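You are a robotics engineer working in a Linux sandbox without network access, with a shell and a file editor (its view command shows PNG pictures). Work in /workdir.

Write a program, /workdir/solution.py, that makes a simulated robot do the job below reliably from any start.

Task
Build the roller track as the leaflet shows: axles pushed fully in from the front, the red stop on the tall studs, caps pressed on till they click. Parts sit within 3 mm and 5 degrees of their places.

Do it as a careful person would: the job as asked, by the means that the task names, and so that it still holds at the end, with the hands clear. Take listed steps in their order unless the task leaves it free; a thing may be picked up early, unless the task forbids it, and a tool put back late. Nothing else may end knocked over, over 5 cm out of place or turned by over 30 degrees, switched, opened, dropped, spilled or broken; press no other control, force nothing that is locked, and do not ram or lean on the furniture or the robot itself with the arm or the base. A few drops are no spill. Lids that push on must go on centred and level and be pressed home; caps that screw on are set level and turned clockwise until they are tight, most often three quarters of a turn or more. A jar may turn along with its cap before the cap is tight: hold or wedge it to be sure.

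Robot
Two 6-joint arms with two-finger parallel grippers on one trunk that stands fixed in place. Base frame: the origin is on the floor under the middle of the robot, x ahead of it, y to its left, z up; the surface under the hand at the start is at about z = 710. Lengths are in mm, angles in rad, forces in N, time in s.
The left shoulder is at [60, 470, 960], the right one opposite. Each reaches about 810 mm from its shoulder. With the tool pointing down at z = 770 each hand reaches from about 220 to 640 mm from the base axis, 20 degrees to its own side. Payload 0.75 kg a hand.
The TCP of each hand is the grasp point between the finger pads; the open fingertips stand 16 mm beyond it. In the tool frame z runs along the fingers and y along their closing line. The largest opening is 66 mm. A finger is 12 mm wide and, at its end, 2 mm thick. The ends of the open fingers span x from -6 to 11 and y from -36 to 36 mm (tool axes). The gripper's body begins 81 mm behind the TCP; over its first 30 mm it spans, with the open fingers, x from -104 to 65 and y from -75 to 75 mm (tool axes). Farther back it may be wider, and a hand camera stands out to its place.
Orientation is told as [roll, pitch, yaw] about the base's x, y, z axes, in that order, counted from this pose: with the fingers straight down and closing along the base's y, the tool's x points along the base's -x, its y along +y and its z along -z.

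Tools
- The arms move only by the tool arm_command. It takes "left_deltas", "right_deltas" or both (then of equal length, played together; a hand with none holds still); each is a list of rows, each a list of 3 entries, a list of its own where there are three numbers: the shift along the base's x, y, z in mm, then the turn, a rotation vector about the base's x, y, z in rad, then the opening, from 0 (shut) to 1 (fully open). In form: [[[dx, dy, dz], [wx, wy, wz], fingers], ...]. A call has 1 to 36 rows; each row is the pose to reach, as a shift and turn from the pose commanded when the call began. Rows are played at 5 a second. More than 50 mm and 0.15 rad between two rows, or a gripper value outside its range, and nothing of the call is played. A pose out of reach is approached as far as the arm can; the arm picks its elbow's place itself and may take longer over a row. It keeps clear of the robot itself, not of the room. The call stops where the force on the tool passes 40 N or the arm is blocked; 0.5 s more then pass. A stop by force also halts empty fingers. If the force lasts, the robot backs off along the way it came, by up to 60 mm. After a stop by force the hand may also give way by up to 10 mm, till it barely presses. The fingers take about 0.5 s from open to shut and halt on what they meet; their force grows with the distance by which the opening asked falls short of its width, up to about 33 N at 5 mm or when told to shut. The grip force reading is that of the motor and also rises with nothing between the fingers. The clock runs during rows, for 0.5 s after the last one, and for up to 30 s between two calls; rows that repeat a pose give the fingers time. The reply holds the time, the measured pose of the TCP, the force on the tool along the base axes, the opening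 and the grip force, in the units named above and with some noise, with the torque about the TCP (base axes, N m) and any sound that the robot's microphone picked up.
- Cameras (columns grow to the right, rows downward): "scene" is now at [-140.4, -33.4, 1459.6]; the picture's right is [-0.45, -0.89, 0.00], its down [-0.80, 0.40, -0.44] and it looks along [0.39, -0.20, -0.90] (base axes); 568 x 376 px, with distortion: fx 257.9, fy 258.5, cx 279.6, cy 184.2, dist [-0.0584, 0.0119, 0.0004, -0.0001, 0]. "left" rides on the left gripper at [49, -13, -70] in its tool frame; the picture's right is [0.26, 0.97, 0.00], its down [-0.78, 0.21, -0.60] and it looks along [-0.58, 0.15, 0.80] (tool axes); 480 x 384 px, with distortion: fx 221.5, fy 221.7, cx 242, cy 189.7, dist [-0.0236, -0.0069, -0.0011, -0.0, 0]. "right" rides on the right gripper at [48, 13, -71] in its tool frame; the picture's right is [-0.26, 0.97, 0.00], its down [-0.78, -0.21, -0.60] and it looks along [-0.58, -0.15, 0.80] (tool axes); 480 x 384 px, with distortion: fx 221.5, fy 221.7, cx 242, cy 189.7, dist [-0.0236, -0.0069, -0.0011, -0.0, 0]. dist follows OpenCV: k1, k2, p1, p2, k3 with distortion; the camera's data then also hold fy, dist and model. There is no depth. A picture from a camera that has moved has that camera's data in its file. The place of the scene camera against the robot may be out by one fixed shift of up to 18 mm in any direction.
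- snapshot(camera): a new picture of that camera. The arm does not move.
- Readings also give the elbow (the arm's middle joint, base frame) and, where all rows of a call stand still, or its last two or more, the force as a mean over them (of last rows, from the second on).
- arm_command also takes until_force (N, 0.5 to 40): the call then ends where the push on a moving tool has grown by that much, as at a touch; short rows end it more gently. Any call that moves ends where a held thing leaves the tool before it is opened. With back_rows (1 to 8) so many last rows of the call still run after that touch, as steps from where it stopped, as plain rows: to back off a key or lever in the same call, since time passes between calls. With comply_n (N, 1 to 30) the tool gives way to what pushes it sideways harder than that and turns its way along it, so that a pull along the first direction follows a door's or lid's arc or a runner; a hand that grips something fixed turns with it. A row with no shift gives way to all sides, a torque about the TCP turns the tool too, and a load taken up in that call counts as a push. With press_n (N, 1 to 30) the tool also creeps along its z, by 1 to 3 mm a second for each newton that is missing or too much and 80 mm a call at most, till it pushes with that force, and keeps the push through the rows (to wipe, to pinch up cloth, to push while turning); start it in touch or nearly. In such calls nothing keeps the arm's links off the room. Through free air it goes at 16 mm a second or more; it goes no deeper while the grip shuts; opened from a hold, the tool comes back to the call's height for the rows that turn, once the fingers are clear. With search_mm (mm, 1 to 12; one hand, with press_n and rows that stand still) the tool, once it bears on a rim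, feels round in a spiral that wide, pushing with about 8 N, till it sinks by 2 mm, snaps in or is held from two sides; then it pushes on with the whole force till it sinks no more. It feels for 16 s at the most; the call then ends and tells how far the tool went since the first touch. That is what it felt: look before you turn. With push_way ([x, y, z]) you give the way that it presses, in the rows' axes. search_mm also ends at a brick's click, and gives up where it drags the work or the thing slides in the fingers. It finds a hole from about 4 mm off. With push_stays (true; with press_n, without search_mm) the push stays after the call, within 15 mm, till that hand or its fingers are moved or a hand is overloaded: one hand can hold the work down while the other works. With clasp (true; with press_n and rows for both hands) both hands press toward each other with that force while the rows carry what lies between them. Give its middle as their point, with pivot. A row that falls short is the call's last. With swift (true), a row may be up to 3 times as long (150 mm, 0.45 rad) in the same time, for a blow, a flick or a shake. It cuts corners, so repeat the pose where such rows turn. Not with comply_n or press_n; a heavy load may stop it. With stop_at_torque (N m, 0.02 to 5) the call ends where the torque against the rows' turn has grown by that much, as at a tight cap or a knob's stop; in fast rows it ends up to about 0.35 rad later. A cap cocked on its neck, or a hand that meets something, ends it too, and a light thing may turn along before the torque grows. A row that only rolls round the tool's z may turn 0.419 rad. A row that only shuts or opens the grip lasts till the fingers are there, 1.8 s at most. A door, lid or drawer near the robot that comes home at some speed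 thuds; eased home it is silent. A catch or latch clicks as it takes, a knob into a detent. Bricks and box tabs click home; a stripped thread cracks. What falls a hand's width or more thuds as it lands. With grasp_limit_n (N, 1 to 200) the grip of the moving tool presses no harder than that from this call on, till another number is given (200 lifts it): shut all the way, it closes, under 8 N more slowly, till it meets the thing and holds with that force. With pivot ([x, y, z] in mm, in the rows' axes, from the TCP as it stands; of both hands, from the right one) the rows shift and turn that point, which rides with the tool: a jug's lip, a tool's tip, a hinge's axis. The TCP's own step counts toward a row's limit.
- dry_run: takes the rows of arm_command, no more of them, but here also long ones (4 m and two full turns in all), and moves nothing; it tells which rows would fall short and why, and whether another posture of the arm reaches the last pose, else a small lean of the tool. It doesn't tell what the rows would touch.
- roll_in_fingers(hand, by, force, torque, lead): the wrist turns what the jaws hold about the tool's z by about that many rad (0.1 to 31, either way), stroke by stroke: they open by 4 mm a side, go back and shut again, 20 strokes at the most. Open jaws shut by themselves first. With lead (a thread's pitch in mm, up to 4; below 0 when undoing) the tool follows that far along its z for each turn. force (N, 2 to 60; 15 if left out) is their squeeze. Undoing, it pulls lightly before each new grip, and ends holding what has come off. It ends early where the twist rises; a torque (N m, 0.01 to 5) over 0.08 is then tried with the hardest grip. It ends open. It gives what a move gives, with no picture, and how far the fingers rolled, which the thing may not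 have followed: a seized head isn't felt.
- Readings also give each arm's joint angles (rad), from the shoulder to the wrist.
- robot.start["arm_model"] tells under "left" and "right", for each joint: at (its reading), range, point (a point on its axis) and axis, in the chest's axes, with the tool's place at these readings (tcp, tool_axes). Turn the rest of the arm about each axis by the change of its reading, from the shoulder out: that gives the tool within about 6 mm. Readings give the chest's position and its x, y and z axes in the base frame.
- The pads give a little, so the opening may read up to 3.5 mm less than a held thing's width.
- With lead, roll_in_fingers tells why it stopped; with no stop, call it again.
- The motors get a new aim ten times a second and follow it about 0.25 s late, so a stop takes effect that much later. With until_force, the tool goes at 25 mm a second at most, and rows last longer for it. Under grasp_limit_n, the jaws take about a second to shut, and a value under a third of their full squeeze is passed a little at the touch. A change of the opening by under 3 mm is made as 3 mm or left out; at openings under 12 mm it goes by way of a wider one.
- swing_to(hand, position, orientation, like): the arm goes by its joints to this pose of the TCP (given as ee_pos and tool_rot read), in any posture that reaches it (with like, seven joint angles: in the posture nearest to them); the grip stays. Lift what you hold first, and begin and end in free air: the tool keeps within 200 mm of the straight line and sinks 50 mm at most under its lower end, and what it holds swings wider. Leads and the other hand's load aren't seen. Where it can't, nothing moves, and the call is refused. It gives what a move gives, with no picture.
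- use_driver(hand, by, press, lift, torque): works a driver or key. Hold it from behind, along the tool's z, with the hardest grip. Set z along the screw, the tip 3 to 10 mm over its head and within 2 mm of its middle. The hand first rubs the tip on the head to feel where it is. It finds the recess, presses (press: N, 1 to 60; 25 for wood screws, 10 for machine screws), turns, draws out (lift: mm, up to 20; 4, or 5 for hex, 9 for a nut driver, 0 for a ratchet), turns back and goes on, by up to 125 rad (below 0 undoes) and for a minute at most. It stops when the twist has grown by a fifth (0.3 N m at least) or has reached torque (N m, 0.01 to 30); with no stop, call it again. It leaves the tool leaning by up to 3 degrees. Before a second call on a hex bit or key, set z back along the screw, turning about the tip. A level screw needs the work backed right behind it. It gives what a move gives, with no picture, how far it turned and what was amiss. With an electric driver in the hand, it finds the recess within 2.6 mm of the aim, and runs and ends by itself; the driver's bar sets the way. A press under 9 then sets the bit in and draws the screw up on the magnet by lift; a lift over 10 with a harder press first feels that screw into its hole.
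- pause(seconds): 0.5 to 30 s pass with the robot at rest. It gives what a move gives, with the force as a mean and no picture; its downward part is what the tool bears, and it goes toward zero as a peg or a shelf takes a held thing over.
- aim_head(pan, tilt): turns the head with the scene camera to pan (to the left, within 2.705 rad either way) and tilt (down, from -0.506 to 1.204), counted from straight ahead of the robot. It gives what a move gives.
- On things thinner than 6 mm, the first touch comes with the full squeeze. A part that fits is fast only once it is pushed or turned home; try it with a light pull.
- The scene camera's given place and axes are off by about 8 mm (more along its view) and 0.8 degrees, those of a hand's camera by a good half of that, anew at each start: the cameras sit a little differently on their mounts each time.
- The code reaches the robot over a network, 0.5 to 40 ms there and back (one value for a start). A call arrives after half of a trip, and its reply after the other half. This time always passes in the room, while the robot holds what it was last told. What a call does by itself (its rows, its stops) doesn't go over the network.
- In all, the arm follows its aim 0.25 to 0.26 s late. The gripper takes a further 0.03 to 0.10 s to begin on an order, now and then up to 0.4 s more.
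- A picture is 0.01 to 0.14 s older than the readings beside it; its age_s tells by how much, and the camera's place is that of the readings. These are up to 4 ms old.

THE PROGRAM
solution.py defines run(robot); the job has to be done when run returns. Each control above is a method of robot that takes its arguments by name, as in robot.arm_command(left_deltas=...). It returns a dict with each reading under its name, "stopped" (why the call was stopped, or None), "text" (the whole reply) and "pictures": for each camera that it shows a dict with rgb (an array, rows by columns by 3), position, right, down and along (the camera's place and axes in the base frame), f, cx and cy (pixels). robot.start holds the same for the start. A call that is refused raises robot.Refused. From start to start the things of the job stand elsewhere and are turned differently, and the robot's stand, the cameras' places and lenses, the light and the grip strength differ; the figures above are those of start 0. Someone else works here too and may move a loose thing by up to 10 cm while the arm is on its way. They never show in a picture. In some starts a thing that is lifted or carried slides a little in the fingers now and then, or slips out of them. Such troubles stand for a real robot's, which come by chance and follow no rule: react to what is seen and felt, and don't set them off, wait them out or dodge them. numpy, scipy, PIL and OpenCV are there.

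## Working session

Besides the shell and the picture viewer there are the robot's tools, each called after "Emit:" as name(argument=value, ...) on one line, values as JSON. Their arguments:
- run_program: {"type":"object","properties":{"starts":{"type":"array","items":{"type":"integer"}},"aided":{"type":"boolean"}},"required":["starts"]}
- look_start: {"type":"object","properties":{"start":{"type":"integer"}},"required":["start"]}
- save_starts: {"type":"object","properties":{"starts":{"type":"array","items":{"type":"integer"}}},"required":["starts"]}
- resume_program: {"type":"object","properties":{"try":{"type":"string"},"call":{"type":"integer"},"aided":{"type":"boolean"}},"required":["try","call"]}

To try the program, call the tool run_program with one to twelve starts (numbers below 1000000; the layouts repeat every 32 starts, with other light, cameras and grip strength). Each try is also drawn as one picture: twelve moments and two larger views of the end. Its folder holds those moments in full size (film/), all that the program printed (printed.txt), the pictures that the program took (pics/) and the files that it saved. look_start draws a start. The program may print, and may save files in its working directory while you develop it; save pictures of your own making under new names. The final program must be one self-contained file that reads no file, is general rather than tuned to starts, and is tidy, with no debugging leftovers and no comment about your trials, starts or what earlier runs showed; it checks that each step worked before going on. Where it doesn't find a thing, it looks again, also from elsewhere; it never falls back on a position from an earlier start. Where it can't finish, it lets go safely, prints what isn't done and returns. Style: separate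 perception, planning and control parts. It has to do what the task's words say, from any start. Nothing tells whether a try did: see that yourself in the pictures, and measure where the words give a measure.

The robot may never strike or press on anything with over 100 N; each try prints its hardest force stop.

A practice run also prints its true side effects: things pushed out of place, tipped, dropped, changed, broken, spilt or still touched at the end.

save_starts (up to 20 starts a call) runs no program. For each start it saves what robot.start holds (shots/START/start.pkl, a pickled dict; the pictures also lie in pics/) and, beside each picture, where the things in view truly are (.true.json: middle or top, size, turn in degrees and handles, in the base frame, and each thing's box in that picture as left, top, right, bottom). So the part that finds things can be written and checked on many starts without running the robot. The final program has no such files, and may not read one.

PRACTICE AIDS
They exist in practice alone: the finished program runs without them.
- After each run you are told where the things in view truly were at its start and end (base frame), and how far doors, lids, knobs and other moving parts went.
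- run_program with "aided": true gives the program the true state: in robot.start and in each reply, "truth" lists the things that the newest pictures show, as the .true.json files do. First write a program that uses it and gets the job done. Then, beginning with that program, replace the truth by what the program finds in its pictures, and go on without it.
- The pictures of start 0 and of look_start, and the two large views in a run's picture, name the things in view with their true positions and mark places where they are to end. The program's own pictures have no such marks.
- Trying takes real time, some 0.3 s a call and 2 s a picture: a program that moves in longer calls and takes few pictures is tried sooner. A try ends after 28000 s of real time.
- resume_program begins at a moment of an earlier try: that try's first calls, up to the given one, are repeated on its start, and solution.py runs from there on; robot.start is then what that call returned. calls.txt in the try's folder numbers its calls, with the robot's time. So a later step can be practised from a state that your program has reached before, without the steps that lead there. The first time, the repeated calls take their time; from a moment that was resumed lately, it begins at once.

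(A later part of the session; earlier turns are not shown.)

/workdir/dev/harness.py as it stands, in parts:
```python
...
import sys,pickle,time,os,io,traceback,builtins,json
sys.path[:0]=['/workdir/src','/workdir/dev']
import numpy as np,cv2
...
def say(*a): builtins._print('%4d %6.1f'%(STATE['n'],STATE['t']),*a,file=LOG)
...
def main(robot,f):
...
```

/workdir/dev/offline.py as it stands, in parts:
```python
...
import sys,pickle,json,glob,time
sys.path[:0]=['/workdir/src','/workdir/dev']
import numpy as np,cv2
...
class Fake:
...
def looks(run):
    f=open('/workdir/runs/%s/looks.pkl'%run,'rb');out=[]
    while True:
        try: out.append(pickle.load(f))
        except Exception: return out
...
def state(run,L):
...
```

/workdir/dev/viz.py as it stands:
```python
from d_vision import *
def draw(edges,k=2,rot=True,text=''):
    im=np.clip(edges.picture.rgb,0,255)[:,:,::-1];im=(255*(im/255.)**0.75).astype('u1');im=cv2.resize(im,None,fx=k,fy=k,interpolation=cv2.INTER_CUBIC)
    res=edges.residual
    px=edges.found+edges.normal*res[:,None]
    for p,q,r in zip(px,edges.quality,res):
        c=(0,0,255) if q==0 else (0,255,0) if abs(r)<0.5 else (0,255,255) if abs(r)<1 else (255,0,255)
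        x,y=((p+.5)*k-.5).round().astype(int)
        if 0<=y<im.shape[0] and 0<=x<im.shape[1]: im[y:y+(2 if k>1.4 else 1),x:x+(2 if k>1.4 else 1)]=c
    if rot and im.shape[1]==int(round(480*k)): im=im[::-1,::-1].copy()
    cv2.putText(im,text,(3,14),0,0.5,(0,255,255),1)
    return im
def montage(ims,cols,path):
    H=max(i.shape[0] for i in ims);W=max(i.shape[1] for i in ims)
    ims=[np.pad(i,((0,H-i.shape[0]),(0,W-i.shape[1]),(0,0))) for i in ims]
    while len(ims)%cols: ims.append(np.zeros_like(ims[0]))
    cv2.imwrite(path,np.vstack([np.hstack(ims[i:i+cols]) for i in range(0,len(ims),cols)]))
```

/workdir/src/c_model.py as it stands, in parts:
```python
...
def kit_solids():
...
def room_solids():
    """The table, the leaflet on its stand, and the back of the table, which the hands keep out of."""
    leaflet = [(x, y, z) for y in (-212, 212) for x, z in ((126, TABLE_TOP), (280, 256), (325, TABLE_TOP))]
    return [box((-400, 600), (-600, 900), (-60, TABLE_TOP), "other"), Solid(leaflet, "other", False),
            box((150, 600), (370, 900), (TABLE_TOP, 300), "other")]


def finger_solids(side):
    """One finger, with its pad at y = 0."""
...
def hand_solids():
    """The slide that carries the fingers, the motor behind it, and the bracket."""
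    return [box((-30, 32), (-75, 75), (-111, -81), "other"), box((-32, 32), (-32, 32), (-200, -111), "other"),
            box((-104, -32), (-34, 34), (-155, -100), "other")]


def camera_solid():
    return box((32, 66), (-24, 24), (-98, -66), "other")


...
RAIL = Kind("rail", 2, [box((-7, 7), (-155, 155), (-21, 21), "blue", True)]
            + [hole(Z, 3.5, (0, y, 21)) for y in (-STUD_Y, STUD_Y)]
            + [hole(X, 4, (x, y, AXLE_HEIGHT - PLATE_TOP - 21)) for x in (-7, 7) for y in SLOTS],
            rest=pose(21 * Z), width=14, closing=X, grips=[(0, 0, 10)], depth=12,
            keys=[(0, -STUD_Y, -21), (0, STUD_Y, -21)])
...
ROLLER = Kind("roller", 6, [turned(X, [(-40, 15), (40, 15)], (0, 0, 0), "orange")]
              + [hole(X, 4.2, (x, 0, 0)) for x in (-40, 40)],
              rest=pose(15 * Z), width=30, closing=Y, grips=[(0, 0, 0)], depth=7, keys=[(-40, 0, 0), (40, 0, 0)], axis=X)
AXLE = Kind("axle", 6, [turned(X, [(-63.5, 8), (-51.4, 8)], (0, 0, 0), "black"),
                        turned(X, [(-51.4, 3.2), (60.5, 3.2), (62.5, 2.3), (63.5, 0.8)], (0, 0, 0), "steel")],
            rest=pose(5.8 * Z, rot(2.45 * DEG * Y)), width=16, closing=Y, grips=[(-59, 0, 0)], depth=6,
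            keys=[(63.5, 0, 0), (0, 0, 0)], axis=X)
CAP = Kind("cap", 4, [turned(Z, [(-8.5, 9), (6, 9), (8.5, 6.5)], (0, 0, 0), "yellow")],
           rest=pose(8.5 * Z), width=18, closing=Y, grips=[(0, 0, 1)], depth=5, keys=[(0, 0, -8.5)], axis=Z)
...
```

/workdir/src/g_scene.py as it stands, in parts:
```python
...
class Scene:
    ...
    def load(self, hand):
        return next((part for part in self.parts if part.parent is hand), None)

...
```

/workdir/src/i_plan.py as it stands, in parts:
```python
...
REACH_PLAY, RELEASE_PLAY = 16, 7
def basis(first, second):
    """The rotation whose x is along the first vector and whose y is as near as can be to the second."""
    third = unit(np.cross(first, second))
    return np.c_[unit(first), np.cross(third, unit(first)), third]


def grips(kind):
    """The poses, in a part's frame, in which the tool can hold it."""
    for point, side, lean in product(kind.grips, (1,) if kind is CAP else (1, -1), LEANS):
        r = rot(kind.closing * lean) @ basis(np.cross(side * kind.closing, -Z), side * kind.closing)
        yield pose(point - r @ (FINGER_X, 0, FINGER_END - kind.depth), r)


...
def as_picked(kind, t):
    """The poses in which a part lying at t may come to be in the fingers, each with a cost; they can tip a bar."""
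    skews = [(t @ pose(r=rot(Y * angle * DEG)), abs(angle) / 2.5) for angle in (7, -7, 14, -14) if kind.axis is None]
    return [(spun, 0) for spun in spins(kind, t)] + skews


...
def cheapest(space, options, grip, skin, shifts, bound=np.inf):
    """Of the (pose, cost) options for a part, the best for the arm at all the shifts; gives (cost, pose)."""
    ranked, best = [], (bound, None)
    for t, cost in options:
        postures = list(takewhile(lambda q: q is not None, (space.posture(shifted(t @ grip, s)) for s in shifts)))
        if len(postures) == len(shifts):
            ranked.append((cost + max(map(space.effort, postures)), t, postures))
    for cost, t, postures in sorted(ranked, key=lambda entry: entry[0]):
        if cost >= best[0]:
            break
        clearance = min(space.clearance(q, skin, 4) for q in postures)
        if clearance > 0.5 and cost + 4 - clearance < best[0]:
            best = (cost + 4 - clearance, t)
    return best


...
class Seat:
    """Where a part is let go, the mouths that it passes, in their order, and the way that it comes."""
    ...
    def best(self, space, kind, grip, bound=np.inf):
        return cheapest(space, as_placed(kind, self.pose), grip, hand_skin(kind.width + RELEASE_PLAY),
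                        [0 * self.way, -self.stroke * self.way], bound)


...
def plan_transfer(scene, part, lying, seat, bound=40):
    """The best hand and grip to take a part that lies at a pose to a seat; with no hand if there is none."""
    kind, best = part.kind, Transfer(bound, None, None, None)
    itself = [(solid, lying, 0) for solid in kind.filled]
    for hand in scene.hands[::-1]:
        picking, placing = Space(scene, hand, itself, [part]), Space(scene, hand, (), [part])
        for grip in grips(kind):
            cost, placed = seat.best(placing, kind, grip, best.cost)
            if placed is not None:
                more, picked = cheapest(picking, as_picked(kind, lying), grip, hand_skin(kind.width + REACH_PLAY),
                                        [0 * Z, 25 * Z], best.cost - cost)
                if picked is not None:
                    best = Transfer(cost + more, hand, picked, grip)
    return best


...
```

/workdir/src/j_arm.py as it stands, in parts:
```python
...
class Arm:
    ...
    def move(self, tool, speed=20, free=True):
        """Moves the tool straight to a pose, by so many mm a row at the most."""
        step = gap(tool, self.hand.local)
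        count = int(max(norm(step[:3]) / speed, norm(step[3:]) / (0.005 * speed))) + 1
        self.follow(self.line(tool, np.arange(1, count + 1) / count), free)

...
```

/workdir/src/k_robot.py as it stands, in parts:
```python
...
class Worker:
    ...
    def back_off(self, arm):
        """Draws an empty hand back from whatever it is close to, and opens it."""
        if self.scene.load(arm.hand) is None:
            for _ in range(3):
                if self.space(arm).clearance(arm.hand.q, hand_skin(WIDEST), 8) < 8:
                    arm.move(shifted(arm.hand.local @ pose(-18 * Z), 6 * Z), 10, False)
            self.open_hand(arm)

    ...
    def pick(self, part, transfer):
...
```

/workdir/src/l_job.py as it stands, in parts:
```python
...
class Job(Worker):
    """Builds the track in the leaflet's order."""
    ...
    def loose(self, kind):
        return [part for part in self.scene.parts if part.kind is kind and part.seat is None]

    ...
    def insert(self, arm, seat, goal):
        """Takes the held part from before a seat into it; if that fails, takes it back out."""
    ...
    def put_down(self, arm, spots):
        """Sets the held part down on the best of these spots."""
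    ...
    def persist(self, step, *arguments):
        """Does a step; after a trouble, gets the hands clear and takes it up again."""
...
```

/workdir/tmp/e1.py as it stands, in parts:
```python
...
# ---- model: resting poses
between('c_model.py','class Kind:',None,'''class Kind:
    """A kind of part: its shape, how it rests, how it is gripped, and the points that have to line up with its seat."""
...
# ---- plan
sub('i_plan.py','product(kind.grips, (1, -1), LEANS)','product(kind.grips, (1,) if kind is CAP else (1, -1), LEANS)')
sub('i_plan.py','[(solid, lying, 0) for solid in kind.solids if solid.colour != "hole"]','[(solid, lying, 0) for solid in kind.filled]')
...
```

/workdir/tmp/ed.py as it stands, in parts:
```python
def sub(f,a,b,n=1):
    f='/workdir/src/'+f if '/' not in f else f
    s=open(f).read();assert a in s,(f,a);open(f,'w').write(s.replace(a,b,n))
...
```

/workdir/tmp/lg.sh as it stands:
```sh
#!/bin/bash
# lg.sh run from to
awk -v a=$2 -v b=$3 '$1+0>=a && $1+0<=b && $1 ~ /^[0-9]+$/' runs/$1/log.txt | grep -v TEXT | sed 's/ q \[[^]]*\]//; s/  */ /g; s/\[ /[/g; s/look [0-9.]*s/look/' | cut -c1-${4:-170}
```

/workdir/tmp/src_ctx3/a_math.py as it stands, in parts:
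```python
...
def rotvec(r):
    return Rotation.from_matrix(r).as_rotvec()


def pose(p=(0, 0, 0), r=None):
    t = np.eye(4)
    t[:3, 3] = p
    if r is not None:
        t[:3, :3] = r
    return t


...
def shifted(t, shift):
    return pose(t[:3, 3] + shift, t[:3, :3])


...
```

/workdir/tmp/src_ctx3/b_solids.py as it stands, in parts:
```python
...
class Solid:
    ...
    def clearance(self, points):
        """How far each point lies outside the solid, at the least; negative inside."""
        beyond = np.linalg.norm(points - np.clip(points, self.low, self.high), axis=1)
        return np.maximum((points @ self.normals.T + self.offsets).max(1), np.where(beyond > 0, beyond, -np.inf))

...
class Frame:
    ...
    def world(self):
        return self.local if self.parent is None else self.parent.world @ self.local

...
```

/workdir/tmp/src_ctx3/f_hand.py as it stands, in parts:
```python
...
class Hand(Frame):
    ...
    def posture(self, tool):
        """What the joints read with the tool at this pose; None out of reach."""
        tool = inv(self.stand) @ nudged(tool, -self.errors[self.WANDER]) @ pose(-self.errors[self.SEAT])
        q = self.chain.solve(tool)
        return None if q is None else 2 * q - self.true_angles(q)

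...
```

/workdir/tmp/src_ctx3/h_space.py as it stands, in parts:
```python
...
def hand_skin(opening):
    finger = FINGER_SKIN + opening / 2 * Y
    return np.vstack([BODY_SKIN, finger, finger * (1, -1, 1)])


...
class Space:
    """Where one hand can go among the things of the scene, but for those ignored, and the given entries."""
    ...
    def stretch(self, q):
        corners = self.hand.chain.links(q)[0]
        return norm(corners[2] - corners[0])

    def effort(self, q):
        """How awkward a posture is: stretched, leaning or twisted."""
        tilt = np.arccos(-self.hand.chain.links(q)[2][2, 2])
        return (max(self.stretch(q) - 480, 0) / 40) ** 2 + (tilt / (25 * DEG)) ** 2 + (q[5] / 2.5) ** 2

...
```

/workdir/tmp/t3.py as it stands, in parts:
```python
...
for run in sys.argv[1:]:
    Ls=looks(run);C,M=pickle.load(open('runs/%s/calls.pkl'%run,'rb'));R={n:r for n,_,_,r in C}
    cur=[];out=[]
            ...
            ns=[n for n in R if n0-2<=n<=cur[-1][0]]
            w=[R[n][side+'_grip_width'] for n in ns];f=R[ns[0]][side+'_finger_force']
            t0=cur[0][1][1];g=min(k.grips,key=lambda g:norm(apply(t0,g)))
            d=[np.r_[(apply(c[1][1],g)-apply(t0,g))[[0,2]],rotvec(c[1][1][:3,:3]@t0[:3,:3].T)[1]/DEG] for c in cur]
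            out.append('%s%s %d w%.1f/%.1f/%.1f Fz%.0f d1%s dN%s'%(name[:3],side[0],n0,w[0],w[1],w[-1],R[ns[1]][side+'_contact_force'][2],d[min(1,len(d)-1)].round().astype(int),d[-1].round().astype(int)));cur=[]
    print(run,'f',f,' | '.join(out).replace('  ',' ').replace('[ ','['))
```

```bash
cd /workdir; cat > tmp/t4.py <<'EOF'
import sys;sys.path.insert(0,'/workdir/dev')
from offline import *
rows=[]
for run in sys.argv[1:]:
    Ls=looks(run);C,M=pickle.load(open('runs/%s/calls.pkl'%run,'rb'));R={n:r for n,_,_,r in C}
    for i in range(1,len(Ls)-2):
        held=[k for k,p in enumerate(Ls[i]['parts']) if p[3]]
        if held and not any(p[3] for p in Ls[i-1]['parts']) and Ls[i]['parts'][held[0]][0]=='roller':
            s,hs=state(run,Ls[i-1]);h=hs[0];p=s.parts[held[0]];t=inv(h.local)@p.world
            side=h.side;n=Ls[i]['n'];w=R[n-1][side+'_grip_width']
            up=h.local[2,:3];d=(Ls[i+1]['parts'][held[0]][1]-Ls[i]['parts'][held[0]][1])[:3,3]
            rows.append((w,'%s %d %s w%.1f spin %3.0f lean %3.0f centre %s moved %s at %s F %s'%(run[9:],n,side[0],w,np.degrees(np.arcsin(up[1])),np.degrees(np.arcsin(up[0])),t[:3,3],d[[0,2]],p.world[:2,3].round(),R[n-2][side+'_contact_force'])))
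rows.sort()
for w,t in rows[:26]+rows[-4:]: print(t.replace('  ',' '))
EOF
python3 tmp/t4.py 020_start{1,3,4,5,7,10,11,19}; bash tmp/lg.sh 020_start21 30 65 150 | grep -v "seek\|keys"
```

```text
4 238 r w25.8 spin 15 lean  0 centre [ 3.6 -0.6 8.1] moved [ 1.4 -6.8] at [-130. 317.] F [-4.1, -12.6, 11.6]
11 118 r w26.4 spin 15 lean -14 centre [ 4.5 -1.7 9.1] moved [-2.6 -8.9] at [-130. 201.] F [-6.5, -15.9, 11.9]
1 133 r w27.3 spin 15 lean -14 centre [ 4.3 -0.3 9.5] moved [-1.9 -4.8] at [-130. 200.] F [-4.7, -14.4, 6.9]
19 122 r w28.0 spin 15 lean -24 centre [ 2.6 -1.3 11.1] moved [-2.7 -2.5] at [-131. 201.] F [-10.3, -20.3, 6.9]
19 243 r w28.0 spin -15 lean 24 centre [ 1.4 -0.5 9.9] moved [ 0.4 -1.9] at [-129. 200.] F [-4.9, -8.2, 10.6]
4 278 r w28.0 spin 15 lean -15 centre [2.6 0.6 9.8] moved [ 1.2 -6.6] at [-18. 259.] F [-5.4, -9.7, 3.4]
1 200 r w28.1 spin 25 lean -14 centre [2.7 0.9 8.1] moved [ 0.8 -0.8] at [ -1. 104.] F [-3.1, -2.8, 0.7]
10 185 r w28.1 spin 26 lean -14 centre [ 2.9 -1.7 8.4] moved [-0.3 0.2] at [ 1. 20.] F [-3.1, -3.8, 0.9]
3 166 r w28.1 spin 15 lean -14 centre [ 2.9 -1.3 8.6] moved [ 1. -5.1] at [-130. 258.] F [-7.1, -17.1, 8.5]
5 373 l w28.1 spin -15 lean -15 centre [ 3.4 -0.4 8.7] moved [-0.7 -5.3] at [-18. 200.] F [-5.4, 6.8, 4.6]
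11 384 l w28.2 spin -15 lean  0 centre [4. 0.4 9.2] moved [-2.2 -4.3] at [-18. 200.] F [-6.9, 10.5, 5.2]
5 190 r w28.2 spin 24 lean -14 centre [2.6 0.5 9.4] moved [-0.5 0.7] at [ -1. 106.] F [-2.0, -2.7, 1.0]
5 261 r w28.2 spin 25 lean -14 centre [3. 0.4 8.3] moved [0.2 0. ] at [ -1. 105.] F [-5.7, -6.6, 3.5]
19 181 r w28.3 spin 15 lean -24 centre [ 4.2 -2.9 10.1] moved [-0.1 -0.1] at [-130. 200.] F [-11.9, -19.9, 13.7]
4 340 r w28.3 spin 15 lean -24 centre [ 3.9 -0.9 9.5] moved [-4.6 -2.9] at [-18. 317.] F [-7.6, -14.1, 4.2]
10 260 r w28.5 spin 26 lean -13 centre [3.7 0.5 9.3] moved [0.5 0.1] at [ 1. 20.] F [-4.1, -5.9, 1.8]
11 195 r w28.5 spin 25 lean -14 centre [4.2 0.1 9.3] moved [-0.7 1.4] at [ -0. 104.] F [-4.8, -4.5, 1.3]
11 266 r w28.5 spin 25 lean -14 centre [ 3.9 -0.4 10.1] moved [-0.8 -0.4] at [ 1. 106.] F [-3.6, -5.2, 3.8]
5 122 r w28.5 spin 15 lean -14 centre [ 4.2 -1.4 10.3] moved [-0.4 0. ] at [-130. 200.] F [-9.9, -20.8, 13.5]
4 129 r w28.6 spin  0 lean -0 centre [ 4.6 -0.9 9. ] moved [ 0.1 -0.1] at [-130. 200.] F [1.3, -0.4, 5.1]
5 293 l w28.6 spin  0 lean 15 centre [3.5 0.3 9.4] moved [0.1 0.6] at [-131. 259.] F [2.7, -1.9, 7.9]
1 238 l w28.8 spin -0 lean -15 centre [3.6 0.1 9.1] moved [-0.7 -0.1] at [-19. 258.] F [-4.9, 5.4, 3.1]
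1 278 l w28.8 spin -0 lean -0 centre [4.1 0.7 9.5] moved [-0.5 -0.1] at [-131. 317.] F [-4.0, 4.2, 3.5]
1 313 l w28.8 spin  0 lean -0 centre [3.9 0.1 9.2] moved [-0.2 -0.7] at [-130. 259.] F [1.8, -1.4, 6.3]
1 349 l w28.8 spin -0 lean -0 centre [3.9 0.1 9.5] moved [-0.1 -0.7] at [-18. 200.] F [1.7, -1.3, 8.2]
11 154 l w28.8 spin  0 lean -15 centre [2.2 0.4 7.7] moved [-2. -0.2] at [-131. 317.] F [-1.4, 1.8, 1.5]
10 410 l w28.9 spin  0 lean  0 centre [ 2.8 -0.9 9.1] moved [-0.7 -0.7] at [-18. 200.] F [-1.9, 1.7, 3.8]
3 131 r w28.9 spin  0 lean -15 centre [ 4.8 -2.1 9.6] moved [ 0.5 -0.7] at [-130. 200.] F [-2.2, -3.4, 1.5]
1 168 l w29.0 spin -0 lean -15 centre [ 2.3 -0.2 9.3] moved [-1.1 0.4] at [-19. 317.] F [-2.6, 2.4, 1.7]
11 349 l w29.1 spin  0 lean -15 centre [ 3.9 -1.2 7.6] moved [-0.6 -1.2] at [-18. 259.] F [-2.0, 2.7, 1.3]
 30 44.9 look kit 424/0.69 r [0. -0.3 -0.9 -0.2 0.1 0. ]
 30 44.9 close 234/0.77 [-0.5 -0.4 -0. ]
 32 47.1 move r 3 miss [0.1 0.1 -0.8 -0.2 -0.1 -0. ] F [3.5, 3.3, -6.0] w 13.3
 33 47.1 look kit 324/0.34 r [-1.1 0.5 -0.3 -0.1 -0. 0.2] rail [-0.7 0.6 1.4 2.3 -0.2 1.3] 121/0.03
 33 47.1 relocate rail 121 0.03 -> 164 0.69 score 0.55 [-7.4 0.1 18.2] [0. -0.4 0.1]
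 34 51.1 move r 15 miss [-0.6 -1.3 -3. -0.2 0.2 -0.1] F [3.1, 0.6, 1.2] w 13.3
 35 56.8 move l 22 miss [0.4 1. -0.1 0.4 -0.2 -0. ] F [-4.2, 7.2, 0.7] w 66.0
 37 56.8 look kit 1889/0.87 l [-0.5 -0.8 -0. 0.2 0.2 -0.3] r [-0.5 -1. -1.5 -0.3 0.1 -0.4] rail [-7.8 -0.3 0.3 0.3 1.8 0.3] 358/0.90
 38 58.2 move r 1 miss [-1.3 -1.7 -4.6 -0.2 0.4 -0.2] F [-10.8, -4.7, -3.2] w 13.3
 40 58.2 look kit 1912/0.88 l [0.8 0.2 0.9 -0. -0.1 0.1] r [-0.4 -0.4 -0.2 -0.3 -0. -0. ] rail [-0. -0.1 0.3 0.1 -0.1 0.1] 345/0.87
 41 60.0 move r 1 miss [1.5 0.7 1.5 -0. -0.6 -0.2] F [1.3, -0.2, 0.9] w 13.3
 43 60.0 look kit 1844/0.84 l [-0. 0.2 -0.5 0.1 0.1 -0. ] r [0.3 0.2 0.2 0.2 0. -0.1] rail [0.2 -0. -0.2 -0. 0.1 0. ] 326/0.78
 44 61.2 move r 2 miss [-0.2 0.6 -2.4 0. -0. 0. ] F [2.2, 0.5, 0.8] w 13.3
 46 61.2 look kit 1920/0.89 l [0. -0.2 0.2 -0. -0. -0. ] r [-0.2 -0.1 -0.1 -0. 0.1 0. ] rail [0. 0. 0.1 0. -0. -0. ] 348/0.90
 47 62.2 move r 1 miss [-2.1 -0.3 -1.5 -0.3 0.7 0.4] F [-2.8, -1.6, -5.9] w 13.3
 49 62.2 look kit 1900/0.89 l [-0.1 0. -0.5 0.1 0.1 0. ] r [0. -0.1 -0.2 -0. -0.1 -0.1] rail [0.1 -0. 0.1 0. 0. 0. ] 362/0.91
 50 63.2 move r 1 miss [-0.9 0.1 -1. -0.2 0.4 0.2] F [8.3, 3.7, -3.5] w 13.3
 52 63.2 look kit 1834/0.89 l [0.1 -0.2 0.9 -0.2 -0.1 -0. ] r [0.1 0.1 0.6 0. 0. -0. ] rail [-0.1 -0. -0. 0. 0. 0. ] 337/0.90
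 53 68.0 move r 20 miss [-2.4 0.2 -5. -0.5 0.5 0.1] F [3.6, 0.5, -1.1] w 13.3
 55 68.0 look kit 1860/0.87 l [-0.3 0. -0.6 0.1 0.1 -0. ] r [0.6 0.1 0.4 0.1 -0.1 0. ] rail [0.1 0. -0.3 0. -0.1 -0.1] 359/0.91
 56 69.1 move r 1 miss [-1.1 1.1 -1.1 -0.4 0.3 0.2] F [1.9, 0.7, -0.2] w 13.3
 58 69.1 look kit 1815/0.87 l [-0.1 0. 0. -0. -0. 0. ] r [0.1 -0.3 -0.2 -0. -0. 0. ] rail [-0. 0. -0.1 -0. -0. -0. ] 338/0.84
 59 73.9 move r 20 miss [-0.7 -0.9 2. 0.3 0.5 -0.1] F [-3.3, -4.6, 9.5] w 13.3
 61 73.9 look kit 1812/0.86 l [0.4 -0. 0.1 -0. -0.1 0.1] r [-0.5 -0.3 -0.5 -0.1 0.1 -0.1] rail [0.4 0.1 0.8 -0.1 2.1 -0.4] 337/0.84
 61 73.9 BLOCKED rail 52.2 0 [3.4 4.6 -9.4]
 62 74.9 move r 1 miss [-1.7 -1.1 -8.3 -0.1 0.5 0. ] F [-9.8, -4.8, -6.4] w 13.3
 64 74.9 look kit 1839/0.84 l [-0.5 0.2 -0.8 0.1 0.1 0.1] r [0.4 -0.3 0.1 0. 0. -0.1] rail [0.8 0.3 0.5 -0.5 2.3 -0.4] 337/0.83
 65 78.4 STOPPED arm_command stopped in row 11 (right hand): the held thing left the tool; the commanded pose is now the measured one
 65 78.4 TROUBLE 0 the rail slipped out of the fingers
```

```bash
cd /workdir; cat >> dev/offline.py <<'EOF'
def checkpoint(run,n=10**6):
    import c_model
    r=Fake(run)
    class Un(pickle.Unpickler):
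        def persistent_load(s,i): return r if i=='robot' else None if i=='none' else getattr(c_model,i[5:])
    f=[f for f in sorted(glob.glob('/workdir/runs/%s/ck/*.pkl'%run)) if int(f[-8:-4])<=n][-1]
    job,_=Un(open(f,'rb')).load();s=job.scene;s.pictures=[]
    for p in s.parts: p.solids=p.kind.solids
    s.kit.solids,s.room.solids=kit_solids(),room_solids()
    for h in s.hands:
        h.solids=hand_solids()+[camera_solid()]
        for f,k in zip(h.fingers,(-1,1)): f.solids=finger_solids(k)
    return job
EOF
cat > tmp/t5.py <<'EOF'
import sys;sys.path.insert(0,'/workdir/dev')
from offline import *
for run in ['020_start%d'%k for k in (5,10,19,21,3)]:
    j=checkpoint(run);s=j.scene;p=j.loose(STOP)[0];print(run,inv(s.hands[1].stand)[:3,3],p.world[:3,3],rotvec(p.world[:3,:3])/DEG)
    seat=Seat(pose((0, -STUD_Y, 65), rot(Z * np.pi / 2)), [Mouth(32.2, [])])
    for h in s.hands:
        sp=Space(s,h,(),[p]);out=[]
        for g in list(grips(STOP))[:18]:
            c=seat.best(sp,STOP,g)[0];o=[]
            for t,_ in as_picked(STOP,p.world):
                q=sp.posture(t@g)
                if q is not None: o.append('%.0f/%.0f'%(sp.clearance(q,hand_skin(36),20),sp.effort(q)))
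            if o: out.append('%.0f:%s'%(c,','.join(o)))
        print('  ',h.side,out)
EOF
python3 tmp/t5.py; python3 - <<'EOF'
import json,glob,numpy as np
for d in sorted(glob.glob('/workdir/shots/*'),key=lambda d:int(d.split('/')[-1])):
    T=json.load(open(glob.glob(d+'/pics/*scene*.true.json')[0]))
    if d.endswith('/0'): print(str(T)[:700])
    break
EOF
```

```text
020_start5 [ 479.7 -104.3  726.7] [ 92.8 -14.4  10.3] [ 0.2 -0.2  1.7]
   left []
   right ['0:-1/7', '1:-2/6,-2/4', '2:-7/5,-0/3', '2:-5/7,-2/5,-0/4', '4:-3/6,-2/5', '0:-7/6,-1/4', '1:-7/5,-0/4', '2:-3/7,-7/5,-0/4', '4:-10/8,-1/6,-0/6']
020_start10 [472.4 -51.9 729.3] [102.8  -0.6   9.9] [ 0.1  0.5 -0.1]
   left []
   right ['2:-0/7', '2:-1/7', '4:-1/7', '2:-1/7', '4:-0/8']
020_start19 [ 514.6 -105.6  720.2] [103.6   0.1  10. ] [ 0.3 -0.7  0.3]
   left []
   right []
020_start21 [ 513.1 -145.9  718.6] [103.3  -0.3  10.8] [ 0.2 -0.4 -0.2]
   left []
   right ['2:1/7', '2:-1/6', '3:-1/6', '1:0/6', '3:0/6']
020_start3 [ 518.9 -198.3  724.1] [103.3   0.2  10.2] [-0.1  0.3  0. ]
   left []
   right ['0:-4/7', '2:-5/5', '2:1/6,-0/4', 'inf:-2/7,-0/5', 'inf:-1/6', '0:-4/5', '1:2/7,-0/5', 'inf:-0/7,-0/5', 'inf:-0/7']
{'time_s': 0.0, 'things': [{'name': 'blue side rail', 'centre': [308.0, -255.0, 743.0], 'size': [310.0, 14.0, 42.0], 'yaw': -90.0, 'tilt': 0, 'foot_top_z': [722.0, 764.0], 'box': [236, 128, 321, 171]}, {'name': 'blue side rail', 'centre': [356.0, -255.0, 743.0], 'size': [310.0, 14.0, 42.0], 'yaw': -90.0, 'tilt': 0, 'foot_top_z': [722.0, 764.0], 'box': [231, 118, 314, 160]}, {'name': 'orange roller', 'centre': [339.0, 61.0, 737.0], 'size': [30.0, 30.0, 80.0], 'yaw': -90.0, 'tilt': 90, 'foot_top_z': [721.0, 753.0], 'box': [180, 167, 197, 192]}, {'name': 'headed axle', 'centre': [354.0, -470.0, 734.0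], 'size': [16.0, 16.0, 127.0], 'yaw': -90.0, 'tilt': 90, 'foot_top_z': [725.0, 743.0], 'box': [
```

```bash
cd /workdir; python3 - <<'EOF'
import json,glob,numpy as np
for d in sorted(glob.glob('/workdir/shots/*'),key=lambda d:int(d.split('/')[-1])):
    T={}
    for f in glob.glob(d+'/pics/*.true.json'):
        for t in json.load(open(f))['things']: T[(t['name'],tuple(t['centre']))]=t
    ax=[c for n,c in T if 'axle' in n];ro=[c for n,c in T if 'roller' in n]
    kx,ky=max(c[0] for c in ax)-38,min(c[1] for c in ax)+315
    f=lambda key:' '.join('(%d,%d,%d)'%(c[0]-kx,c[1]-ky,t['yaw']+90) for (n,c),t in sorted(T.items()) if key in n)
    caps=' '.join('(%d,%d)'%(c[0]-kx,c[1]-ky) for (n,c),t in sorted(T.items()) if 'cap' in n and abs(c[0]-kx-80)>3)
    print(d.split('/')[-1],int(kx),int(ky),'rail',f('rail').replace('(-160,0,0)','.').replace('(-112,0,0)','.'),'stop',f('stop'),caps)
EOF
cat > tmp/t6.py <<'EOF'
import sys;sys.path.insert(0,'/workdir/dev')
from offline import *
import h_space
j=checkpoint('020_start10');s=j.scene;p=j.loose(STOP)[0];h=s.hands[1];h.errors[:]=0;p.local=pose((104,0,11));allp=list(s.parts)
for kit in ((518,-105),(468,-55),(518,-155),(518,-205),(468,-105)):
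  h.base=inv(pose((*kit,722)))
  for built in (0,1):
    s.parts=allp if built else [p];sp=Space(s,h,(),[p]);res=[]
    for y,side,lean,skew,yaw in product((0,-20,-35,-48),(1,-1),(15,25,35,45),(0,7,14,21),(0,-10,-20,-30,-40)):
        r=rot(Z*yaw*DEG)@rot(-Y*skew*DEG)@rot(X*lean*DEG)@basis(np.cross(side*X,-Z),side*X)
        t=pose(p.local[:3,3]+(0,y,4)-r@(3.5,0,10),r);q=h.posture(t)
        if q is None or sp.stretch(q)>596: continue
        c=min(sp.clearance(q,hand_skin(w),10) for w in (22,36))
        if c>1.5: res.append((np.hypot(skew,yaw),sp.stretch(q),y,side,lean,skew,yaw,c))
    res.sort();print(kit,built,[tuple(int(v) for v in r[1:]) for r in res[:4]])
EOF
python3 tmp/t6.py
```

```text
0 468 -255 rail . . stop (103,0,0) 
1 418 -104 rail (-159,-1,0) (-111,-1,0) stop (104,-1,0) 
2 418 -255 rail . . stop (103,0,0) (74,336)
3 518 -205 rail . . stop (103,0,0) 
4 468 -255 rail . . stop (96,-13,190) 
5 468 -105 rail . . stop (94,-15,182) (72,308)
6 468 -105 rail (-184,-27,179) . stop (103,0,0) 
7 468 -204 rail (-159,-1,0) (-111,-1,0) stop (104,-1,0) (65,335)
8 468 -255 rail . . stop (103,0,0) 
9 518 -155 rail . . stop (103,0,0) 
10 468 -55 rail . . stop (103,0,0) 
11 468 -104 rail (-159,-1,0) (-111,-1,0) stop (104,-1,0) 
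12 468 -155 rail . . stop (103,0,0) 
13 518 -205 rail . . stop (103,0,0) 
14 418 -205 rail . (-100,-24,184) stop (103,0,0) 
15 468 -204 rail (-159,-1,0) (-111,-1,0) stop (104,-1,0) (64,324)
16 468 -154 rail (-159,-1,0) (-111,-1,0) stop (104,-1,0) 
17 418 -154 rail (-159,-1,0) (-111,-1,0) stop (104,-1,0) (65,308)
18 468 -155 rail . . stop (103,0,0) 
19 518 -104 rail (-201,82,181) (-159,-1,0) stop (104,-1,0) (63,334)
20 468 -105 rail (-165,-28,-3) . stop (103,0,0) (73,339)
21 518 -155 rail (-198,213,-2) . stop (103,0,0) 
22 468 -105 rail . . stop (103,0,0) 
23 418 -155 rail . . stop (103,0,0) 
24 468 -154 rail (-159,-1,0) (-111,-1,0) stop (104,-1,0) 
25 468 -205 rail . . stop (103,0,0) 
26 468 -105 rail . . stop (103,0,0) 
27 418 -155 rail . . stop (103,0,0) 
28 468 -155 rail . . stop (103,0,0) 
29 468 -204 rail (-159,-1,0) (-111,-1,0) stop (104,-1,0) 
30 468 -155 rail . . stop (103,0,0) 
31 468 -205 rail . . stop (103,0,0) 
(518, -105) 0 [(585, -48, 1, 25, 7, 0, 5), (587, -48, -1, 25, 7, 0, 5), (590, -35, 1, 25, 7, 0, 5), (592, -35, -1, 25, 7, 0, 5)]
(518, -105) 1 [(585, -48, 1, 25, 7, 0, 2), (587, -48, -1, 25, 7, 0, 2), (590, -35, 1, 25, 7, 0, 2)]
(468, -55) 0 [(562, -48, 1, 25, 7, 0, 5), (564, -48, -1, 25, 7, 0, 5), (568, -35, 1, 25, 7, 0, 5), (571, -35, -1, 25, 7, 0, 5)]
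(468, -55) 1 [(562, -48, 1, 25, 7, 0, 2), (564, -48, -1, 25, 7, 0, 2), (568, -35, 1, 25, 7, 0, 2), (577, -48, 1, 15, 7, 0, 2)]
(518, -155) 0 [(567, -48, 1, 25, 7, 0, 5), (569, -48, -1, 25, 7, 0, 5), (571, -35, 1, 25, 7, 0, 5), (573, -35, -1, 25, 7, 0, 5)]
(518, -155) 1 [(567, -48, 1, 25, 7, 0, 2), (569, -48, -1, 25, 7, 0, 2), (571, -35, 1, 25, 7, 0, 2), (577, -48, 1, 15, 7, 0, 2)]
(518, -205) 0 [(586, -48, -1, 15, 0, 0, 1), (590, -35, -1, 15, 0, 0, 1), (594, -20, -1, 15, 0, 0, 1), (554, -48, 1, 25, 7, 0, 5)]
(518, -205) 1 [(586, -48, -1, 15, 0, 0, 1), (590, -35, -1, 15, 0, 0, 1), (594, -20, -1, 15, 0, 0, 1), (554, -48, 1, 25, 7, 0, 2)]
(468, -105) 0 [(577, -48, -1, 15, 0, 0, 1), (583, -35, -1, 15, 0, 0, 1), (590, -20, -1, 15, 0, 0, 1), (539, -48, 1, 25, 7, 0, 5)]
(468, -105) 1 [(577, -48, -1, 15, 0, 0, 1), (583, -35, -1, 15, 0, 0, 1), (590, -20, -1, 15, 0, 0, 1), (539, -48, 1, 25, 7, 0, 2)]
```

```bash
cd /workdir; export PYTHONPATH=$PYTHONPATH:tmp; cp -r src tmp/src_ctx4; python3 - <<'EOF'
from ed import *
sub('c_model.py','grips=[(0, 0, 0)], depth=7','grips=[(0, 0, 0)], depth=5.5')
sub('i_plan.py','''    itself = [(solid, lying, 0) for solid in kind.filled]
    for hand in scene.hands[::-1]:
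        picking, placing = Space(scene, hand, itself, [part]), Space(scene, hand, (), [part])
        for grip in grips(kind):
            cost, placed = seat.best(placing, kind, grip, best.cost)
            if placed is not None:
                more, picked = cheapest(picking, as_picked(kind, lying), grip, hand_skin(kind.width + REACH_PLAY),
                                        [0 * Z, 25 * Z], best.cost - cost)''','''    closing = np.vstack([hand_skin(kind.width + REACH_PLAY), hand_skin(kind.width)])
    for hand in scene.hands[::-1]:
        space = Space(scene, hand, (), [part])
        for grip in grips(kind):
            cost, placed = seat.best(space, kind, grip, best.cost)
            if placed is not None:
                more, picked = cheapest(space, as_picked(kind, lying), grip, closing, [0 * Z, 25 * Z], best.cost - cost)''')
sub('i_plan.py','''        if clearance > 0.5 and cost + 4 - clearance < best[0]:
            best = (cost + 4 - clearance, t)''','''        cost += (4 - clearance) ** 2 / 2
        if clearance > 0.5 and cost < best[0]:
            best = (cost, t)''')
EOF
cat > solution.py <<'EOF'
import sys;sys.path[:0]=['/workdir/src','/workdir/dev']
from harness import *
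from l_job import *
def exp(robot):
    w=Job(robot);w.persist(w.survey);s=w.scene
    for i,kind in enumerate([ROLLER,CAP,AXLE]*4+[RAIL]*4):
        try:
            for arm in w.arms: w.back_off(arm)
            parts=w.loose(kind);best=None
            for p in parts:
                seat=Seat(p.world);t=plan_transfer(s,p,p.world,seat)
                if t.hand and (best is None or t.cost<best[0].cost): best=t,p,seat
            if not best: say('none',kind.name);continue
            t,p,seat=best;say('=== lift',i,kind.name,p.world[:3,3])
            arm=w.pick(p,t);t0=arm.hand.local
            arm.move(shifted(t0,(0,0,45)),15);arm.move(shifted(t0,(-40,30 if arm is w.arms[0] else -30,55)),15);arm.move(shifted(t0,(0,0,10)),15)
            w.put_down(arm,[seat]);say('down',gap(p.world,seat.pose)[:3])
        except Trouble as e: say('TROUBLE',e)
def run(robot): main(robot, exp)
EOF
```

```text
(no output)
```

Emit:
run_program(starts=[14,21,46,53])

```text
start 14: the program ran to its end; ended at 399 s after 374 calls; force stops 1, the hardest at 47 N; side effects: none; picture: runs/021_start14/film.png
truly, at the start (base frame, mm): blue side rail middle [258.0, -205.0, 743.0], turned -90.0 degrees; blue side rail middle [318.0, -229.0, 743.0], turned 94.0 degrees; orange roller middle [289.0, 111.0, 737.0], turned -90.0 degrees; headed axle middle [304.0, -420.0, 734.0], turned -90.0 degrees; orange roller middle [289.0, 53.0, 737.0], turned -90.0 degrees; headed axle middle [304.0, -470.0, 734.0], turned -90.0 degrees; orange roller middle [288.0, -5.0, 737.0], turned -90.0 degrees; headed axle middle [304.0, -520.0, 734.0], turned -90.0 degrees; orange roller middle [401.0, 111.0, 737.0], turned -90.0 degrees; headed axle middle [456.0, -420.0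, 734.0], turned -90.0 degrees; orange roller middle [401.0, 53.0, 737.0], turned -90.0 degrees; headed axle middle [456.0, -470.0, 734.0], turned -90.0 degrees; orange roller middle [400.0, -5.0, 737.0], turned -90.0 degrees; headed axle middle [456.0, -520.0, 734.0], turned -90.0 degrees; red end stop middle [521.0, -205.0, 733.0], turned -90.0 degrees; yellow stud cap middle [499.0, 115.0, 730.0], turned -90.0 degrees
truly, at the end (base frame, mm): blue side rail middle [258.0, -205.0, 743.0], turned -90.0 degrees; blue side rail middle [318.0, -229.0, 743.0], turned 94.0 degrees; orange roller middle [286.0, 109.0, 737.0], turned -90.0 degrees; headed axle middle [304.0, -420.0, 734.0], turned -90.0 degrees; orange roller middle [289.0, 53.0, 737.0], turned -90.0 degrees; headed axle middle [304.0, -470.0, 734.0], turned -90.0 degrees; orange roller middle [289.0, -5.0, 737.0], turned -90.0 degrees; headed axle middle [304.0, -520.0, 734.0], turned -90.0 degrees; orange roller middle [401.0, 111.0, 737.0], turned -90.0 degrees; headed axle middle [460.0, -420.0, 734.0], turned -90.0 degrees; orange roller middle [401.0, 53.0, 737.0], turned -90.0 degrees; headed axle middle [478.0, -470.0, 736.0], turned -89.0 degrees; orange roller middle [401.0, -5.0, 737.0], turned -90.0 degrees; headed axle middle [456.0, -520.0, 734.0], turned -90.0 degrees; red end stop middle [521.0, -205.0, 733.0], turned -90.0 degrees; yellow stud cap middle [497.0, 119.0, 730.0], turned -78.0 degrees

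start 21: the program ran to its end; ended at 454 s after 473 calls; force stops 0; side effects: none; picture: runs/021_start21/film.png
truly, at the start (base frame, mm): blue side rail middle [358.0, -155.0, 743.0], turned -90.0 degrees; blue side rail middle [320.0, 58.0, 743.0], turned -92.0 degrees; orange roller middle [389.0, 161.0, 737.0], turned -90.0 degrees; headed axle middle [404.0, -370.0, 734.0], turned -90.0 degrees; orange roller middle [389.0, 103.0, 737.0], turned -90.0 degrees; headed axle middle [404.0, -420.0, 734.0], turned -90.0 degrees; orange roller middle [389.0, 45.0, 737.0], turned -90.0 degrees; headed axle middle [404.0, -470.0, 734.0], turned -90.0 degrees; orange roller middle [501.0, 161.0, 737.0], turned -90.0 degrees; headed axle middle [556.0, -370.0, 734.0], turned -90.0 degrees; orange roller middle [501.0, 103.0, 737.0], turned -90.0 degrees; headed axle middle [556.0, -420.0, 734.0], turned -90.0 degrees; orange roller middle [501.0, 45.0, 737.0], turned -90.0 degrees; headed axle middle [556.0, -470.0, 734.0], turned -90.0 degrees; red end stop middle [621.0, -155.0, 733.0], turned -90.0 degrees; yellow stud cap middle [599.0, 165.0, 730.0], turned -90.0 degrees
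truly, at the end (base frame, mm): blue side rail middle [359.0, -153.0, 743.0], turned -90.0 degrees; blue side rail middle [320.0, 58.0, 743.0], turned -92.0 degrees; orange roller middle [389.0, 161.0, 737.0], turned -90.0 degrees; headed axle middle [404.0, -370.0, 734.0], turned -90.0 degrees; orange roller middle [389.0, 103.0, 737.0], turned -90.0 degrees; headed axle middle [404.0, -420.0, 734.0], turned -90.0 degrees; orange roller middle [389.0, 45.0, 737.0], turned -90.0 degrees; headed axle middle [400.0, -470.0, 734.0], turned -90.0 degrees; orange roller middle [501.0, 161.0, 737.0], turned -90.0 degrees; headed axle middle [556.0, -370.0, 734.0], turned -90.0 degrees; orange roller middle [501.0, 103.0, 737.0], turned -90.0 degrees; headed axle middle [556.0, -420.0, 734.0], turned -90.0 degrees; orange roller middle [501.0, 45.0, 737.0], turned -90.0 degrees; headed axle middle [556.0, -470.0, 734.0], turned -90.0 degrees; red end stop middle [621.0, -155.0, 733.0], turned -90.0 degrees; yellow stud cap middle [598.0, 164.0, 730.0], turned -107.0 degrees

start 46: the program ran to its end; ended at 460 s after 480 calls; force stops 0; side effects: none; picture: runs/021_start46/film.png
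truly, at the start (base frame, mm): blue side rail middle [259.0, -205.0, 743.0], turned -90.0 degrees; blue side rail middle [318.0, -229.0, 743.0], turned 94.0 degrees; orange roller middle [289.0, 111.0, 737.0], turned -90.0 degrees; headed axle middle [304.0, -419.0, 734.0], turned -90.0 degrees; orange roller middle [289.0, 53.0, 737.0], turned -90.0 degrees; headed axle middle [304.0, -469.0, 734.0], turned -90.0 degrees; orange roller middle [289.0, -5.0, 737.0], turned -90.0 degrees; headed axle middle [304.0, -519.0, 734.0], turned -90.0 degrees; orange roller middle [401.0, 111.0, 737.0], turned -90.0 degrees; headed axle middle [456.0, -419.0, 734.0], turned -90.0 degrees; orange roller middle [401.0, 53.0, 737.0], turned -90.0 degrees; headed axle middle [456.0, -469.0, 734.0], turned -90.0 degrees; orange roller middle [401.0, -5.0, 737.0], turned -90.0 degrees; headed axle middle [456.0, -519.0, 734.0], turned -90.0 degrees; red end stop middle [522.0, -205.0, 733.0], turned -90.0 degrees; yellow stud cap middle [499.0, 115.0, 730.0], turned -90.0 degrees
truly, at the end (base frame, mm): blue side rail middle [259.0, -205.0, 743.0], turned -90.0 degrees; blue side rail middle [319.0, -225.0, 743.0], turned 95.0 degrees; orange roller middle [289.0, 110.0, 737.0], turned -90.0 degrees; headed axle middle [304.0, -419.0, 734.0], turned -90.0 degrees; orange roller middle [289.0, 53.0, 737.0], turned -90.0 degrees; headed axle middle [304.0, -469.0, 734.0], turned -90.0 degrees; orange roller middle [289.0, -5.0, 737.0], turned -90.0 degrees; headed axle middle [304.0, -519.0, 734.0], turned -90.0 degrees; orange roller middle [401.0, 111.0, 737.0], turned -90.0 degrees; headed axle middle [454.0, -420.0, 734.0], turned -90.0 degrees; orange roller middle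 [401.0, 53.0, 737.0], turned -90.0 degrees; headed axle middle [456.0, -470.0, 734.0], turned -90.0 degrees; orange roller middle [401.0, -5.0, 737.0], turned -90.0 degrees; headed axle middle [456.0, -519.0, 734.0], turned -90.0 degrees; red end stop middle [522.0, -205.0, 733.0], turned -90.0 degrees; yellow stud cap middle [500.0, 116.0, 730.0], turned -111.0 degrees

start 53: the program ran to its end; ended at 420 s after 444 calls; force stops 0; side effects: none; picture: runs/021_start53/film.png
truly, at the start (base frame, mm): blue side rail middle [358.0, -155.0, 743.0], turned -90.0 degrees; blue side rail middle [320.0, 58.0, 743.0], turned -92.0 degrees; orange roller middle [389.0, 161.0, 737.0], turned -90.0 degrees; headed axle middle [404.0, -370.0, 734.0], turned -90.0 degrees; orange roller middle [389.0, 103.0, 737.0], turned -90.0 degrees; headed axle middle [404.0, -420.0, 734.0], turned -90.0 degrees; orange roller middle [389.0, 45.0, 737.0], turned -90.0 degrees; headed axle middle [404.0, -470.0, 734.0], turned -90.0 degrees; orange roller middle [501.0, 161.0, 737.0], turned -90.0 degrees; headed axle middle [556.0, -370.0, 734.0], turned -90.0 degrees; orange roller middle [501.0, 103.0, 737.0], turned -90.0 degrees; headed axle middle [556.0, -420.0, 734.0], turned -90.0 degrees; orange roller middle [501.0, 45.0, 737.0], turned -90.0 degrees; headed axle middle [556.0, -470.0, 734.0], turned -90.0 degrees; red end stop middle [621.0, -155.0, 733.0], turned -90.0 degrees; yellow stud cap middle [599.0, 165.0, 730.0], turned -90.0 degrees
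truly, at the end (base frame, mm): blue side rail middle [355.0, -156.0, 743.0], turned -90.0 degrees; blue side rail middle [320.0, 58.0, 743.0], turned -92.0 degrees; orange roller middle [390.0, 160.0, 737.0], turned -90.0 degrees; headed axle middle [404.0, -370.0, 734.0], turned -90.0 degrees; orange roller middle [389.0, 103.0, 737.0], turned -90.0 degrees; headed axle middle [404.0, -420.0, 734.0], turned -90.0 degrees; orange roller middle [389.0, 45.0, 737.0], turned -90.0 degrees; headed axle middle [404.0, -470.0, 734.0], turned -90.0 degrees; orange roller middle [501.0, 161.0, 737.0], turned -90.0 degrees; headed axle middle [556.0, -370.0, 734.0], turned -90.0 degrees; orange roller middle [501.0, 103.0, 737.0], turned -90.0 degrees; headed axle middle [556.0, -420.0, 734.0], turned -90.0 degrees; orange roller middle [501.0, 45.0, 737.0], turned -90.0 degrees; headed axle middle [556.0, -470.0, 734.0], turned -90.0 degrees; red end stop middle [621.0, -155.0, 733.0], turned -90.0 degrees; yellow stud cap middle [601.0, 166.0, 730.0], turned -89.0 degrees
```

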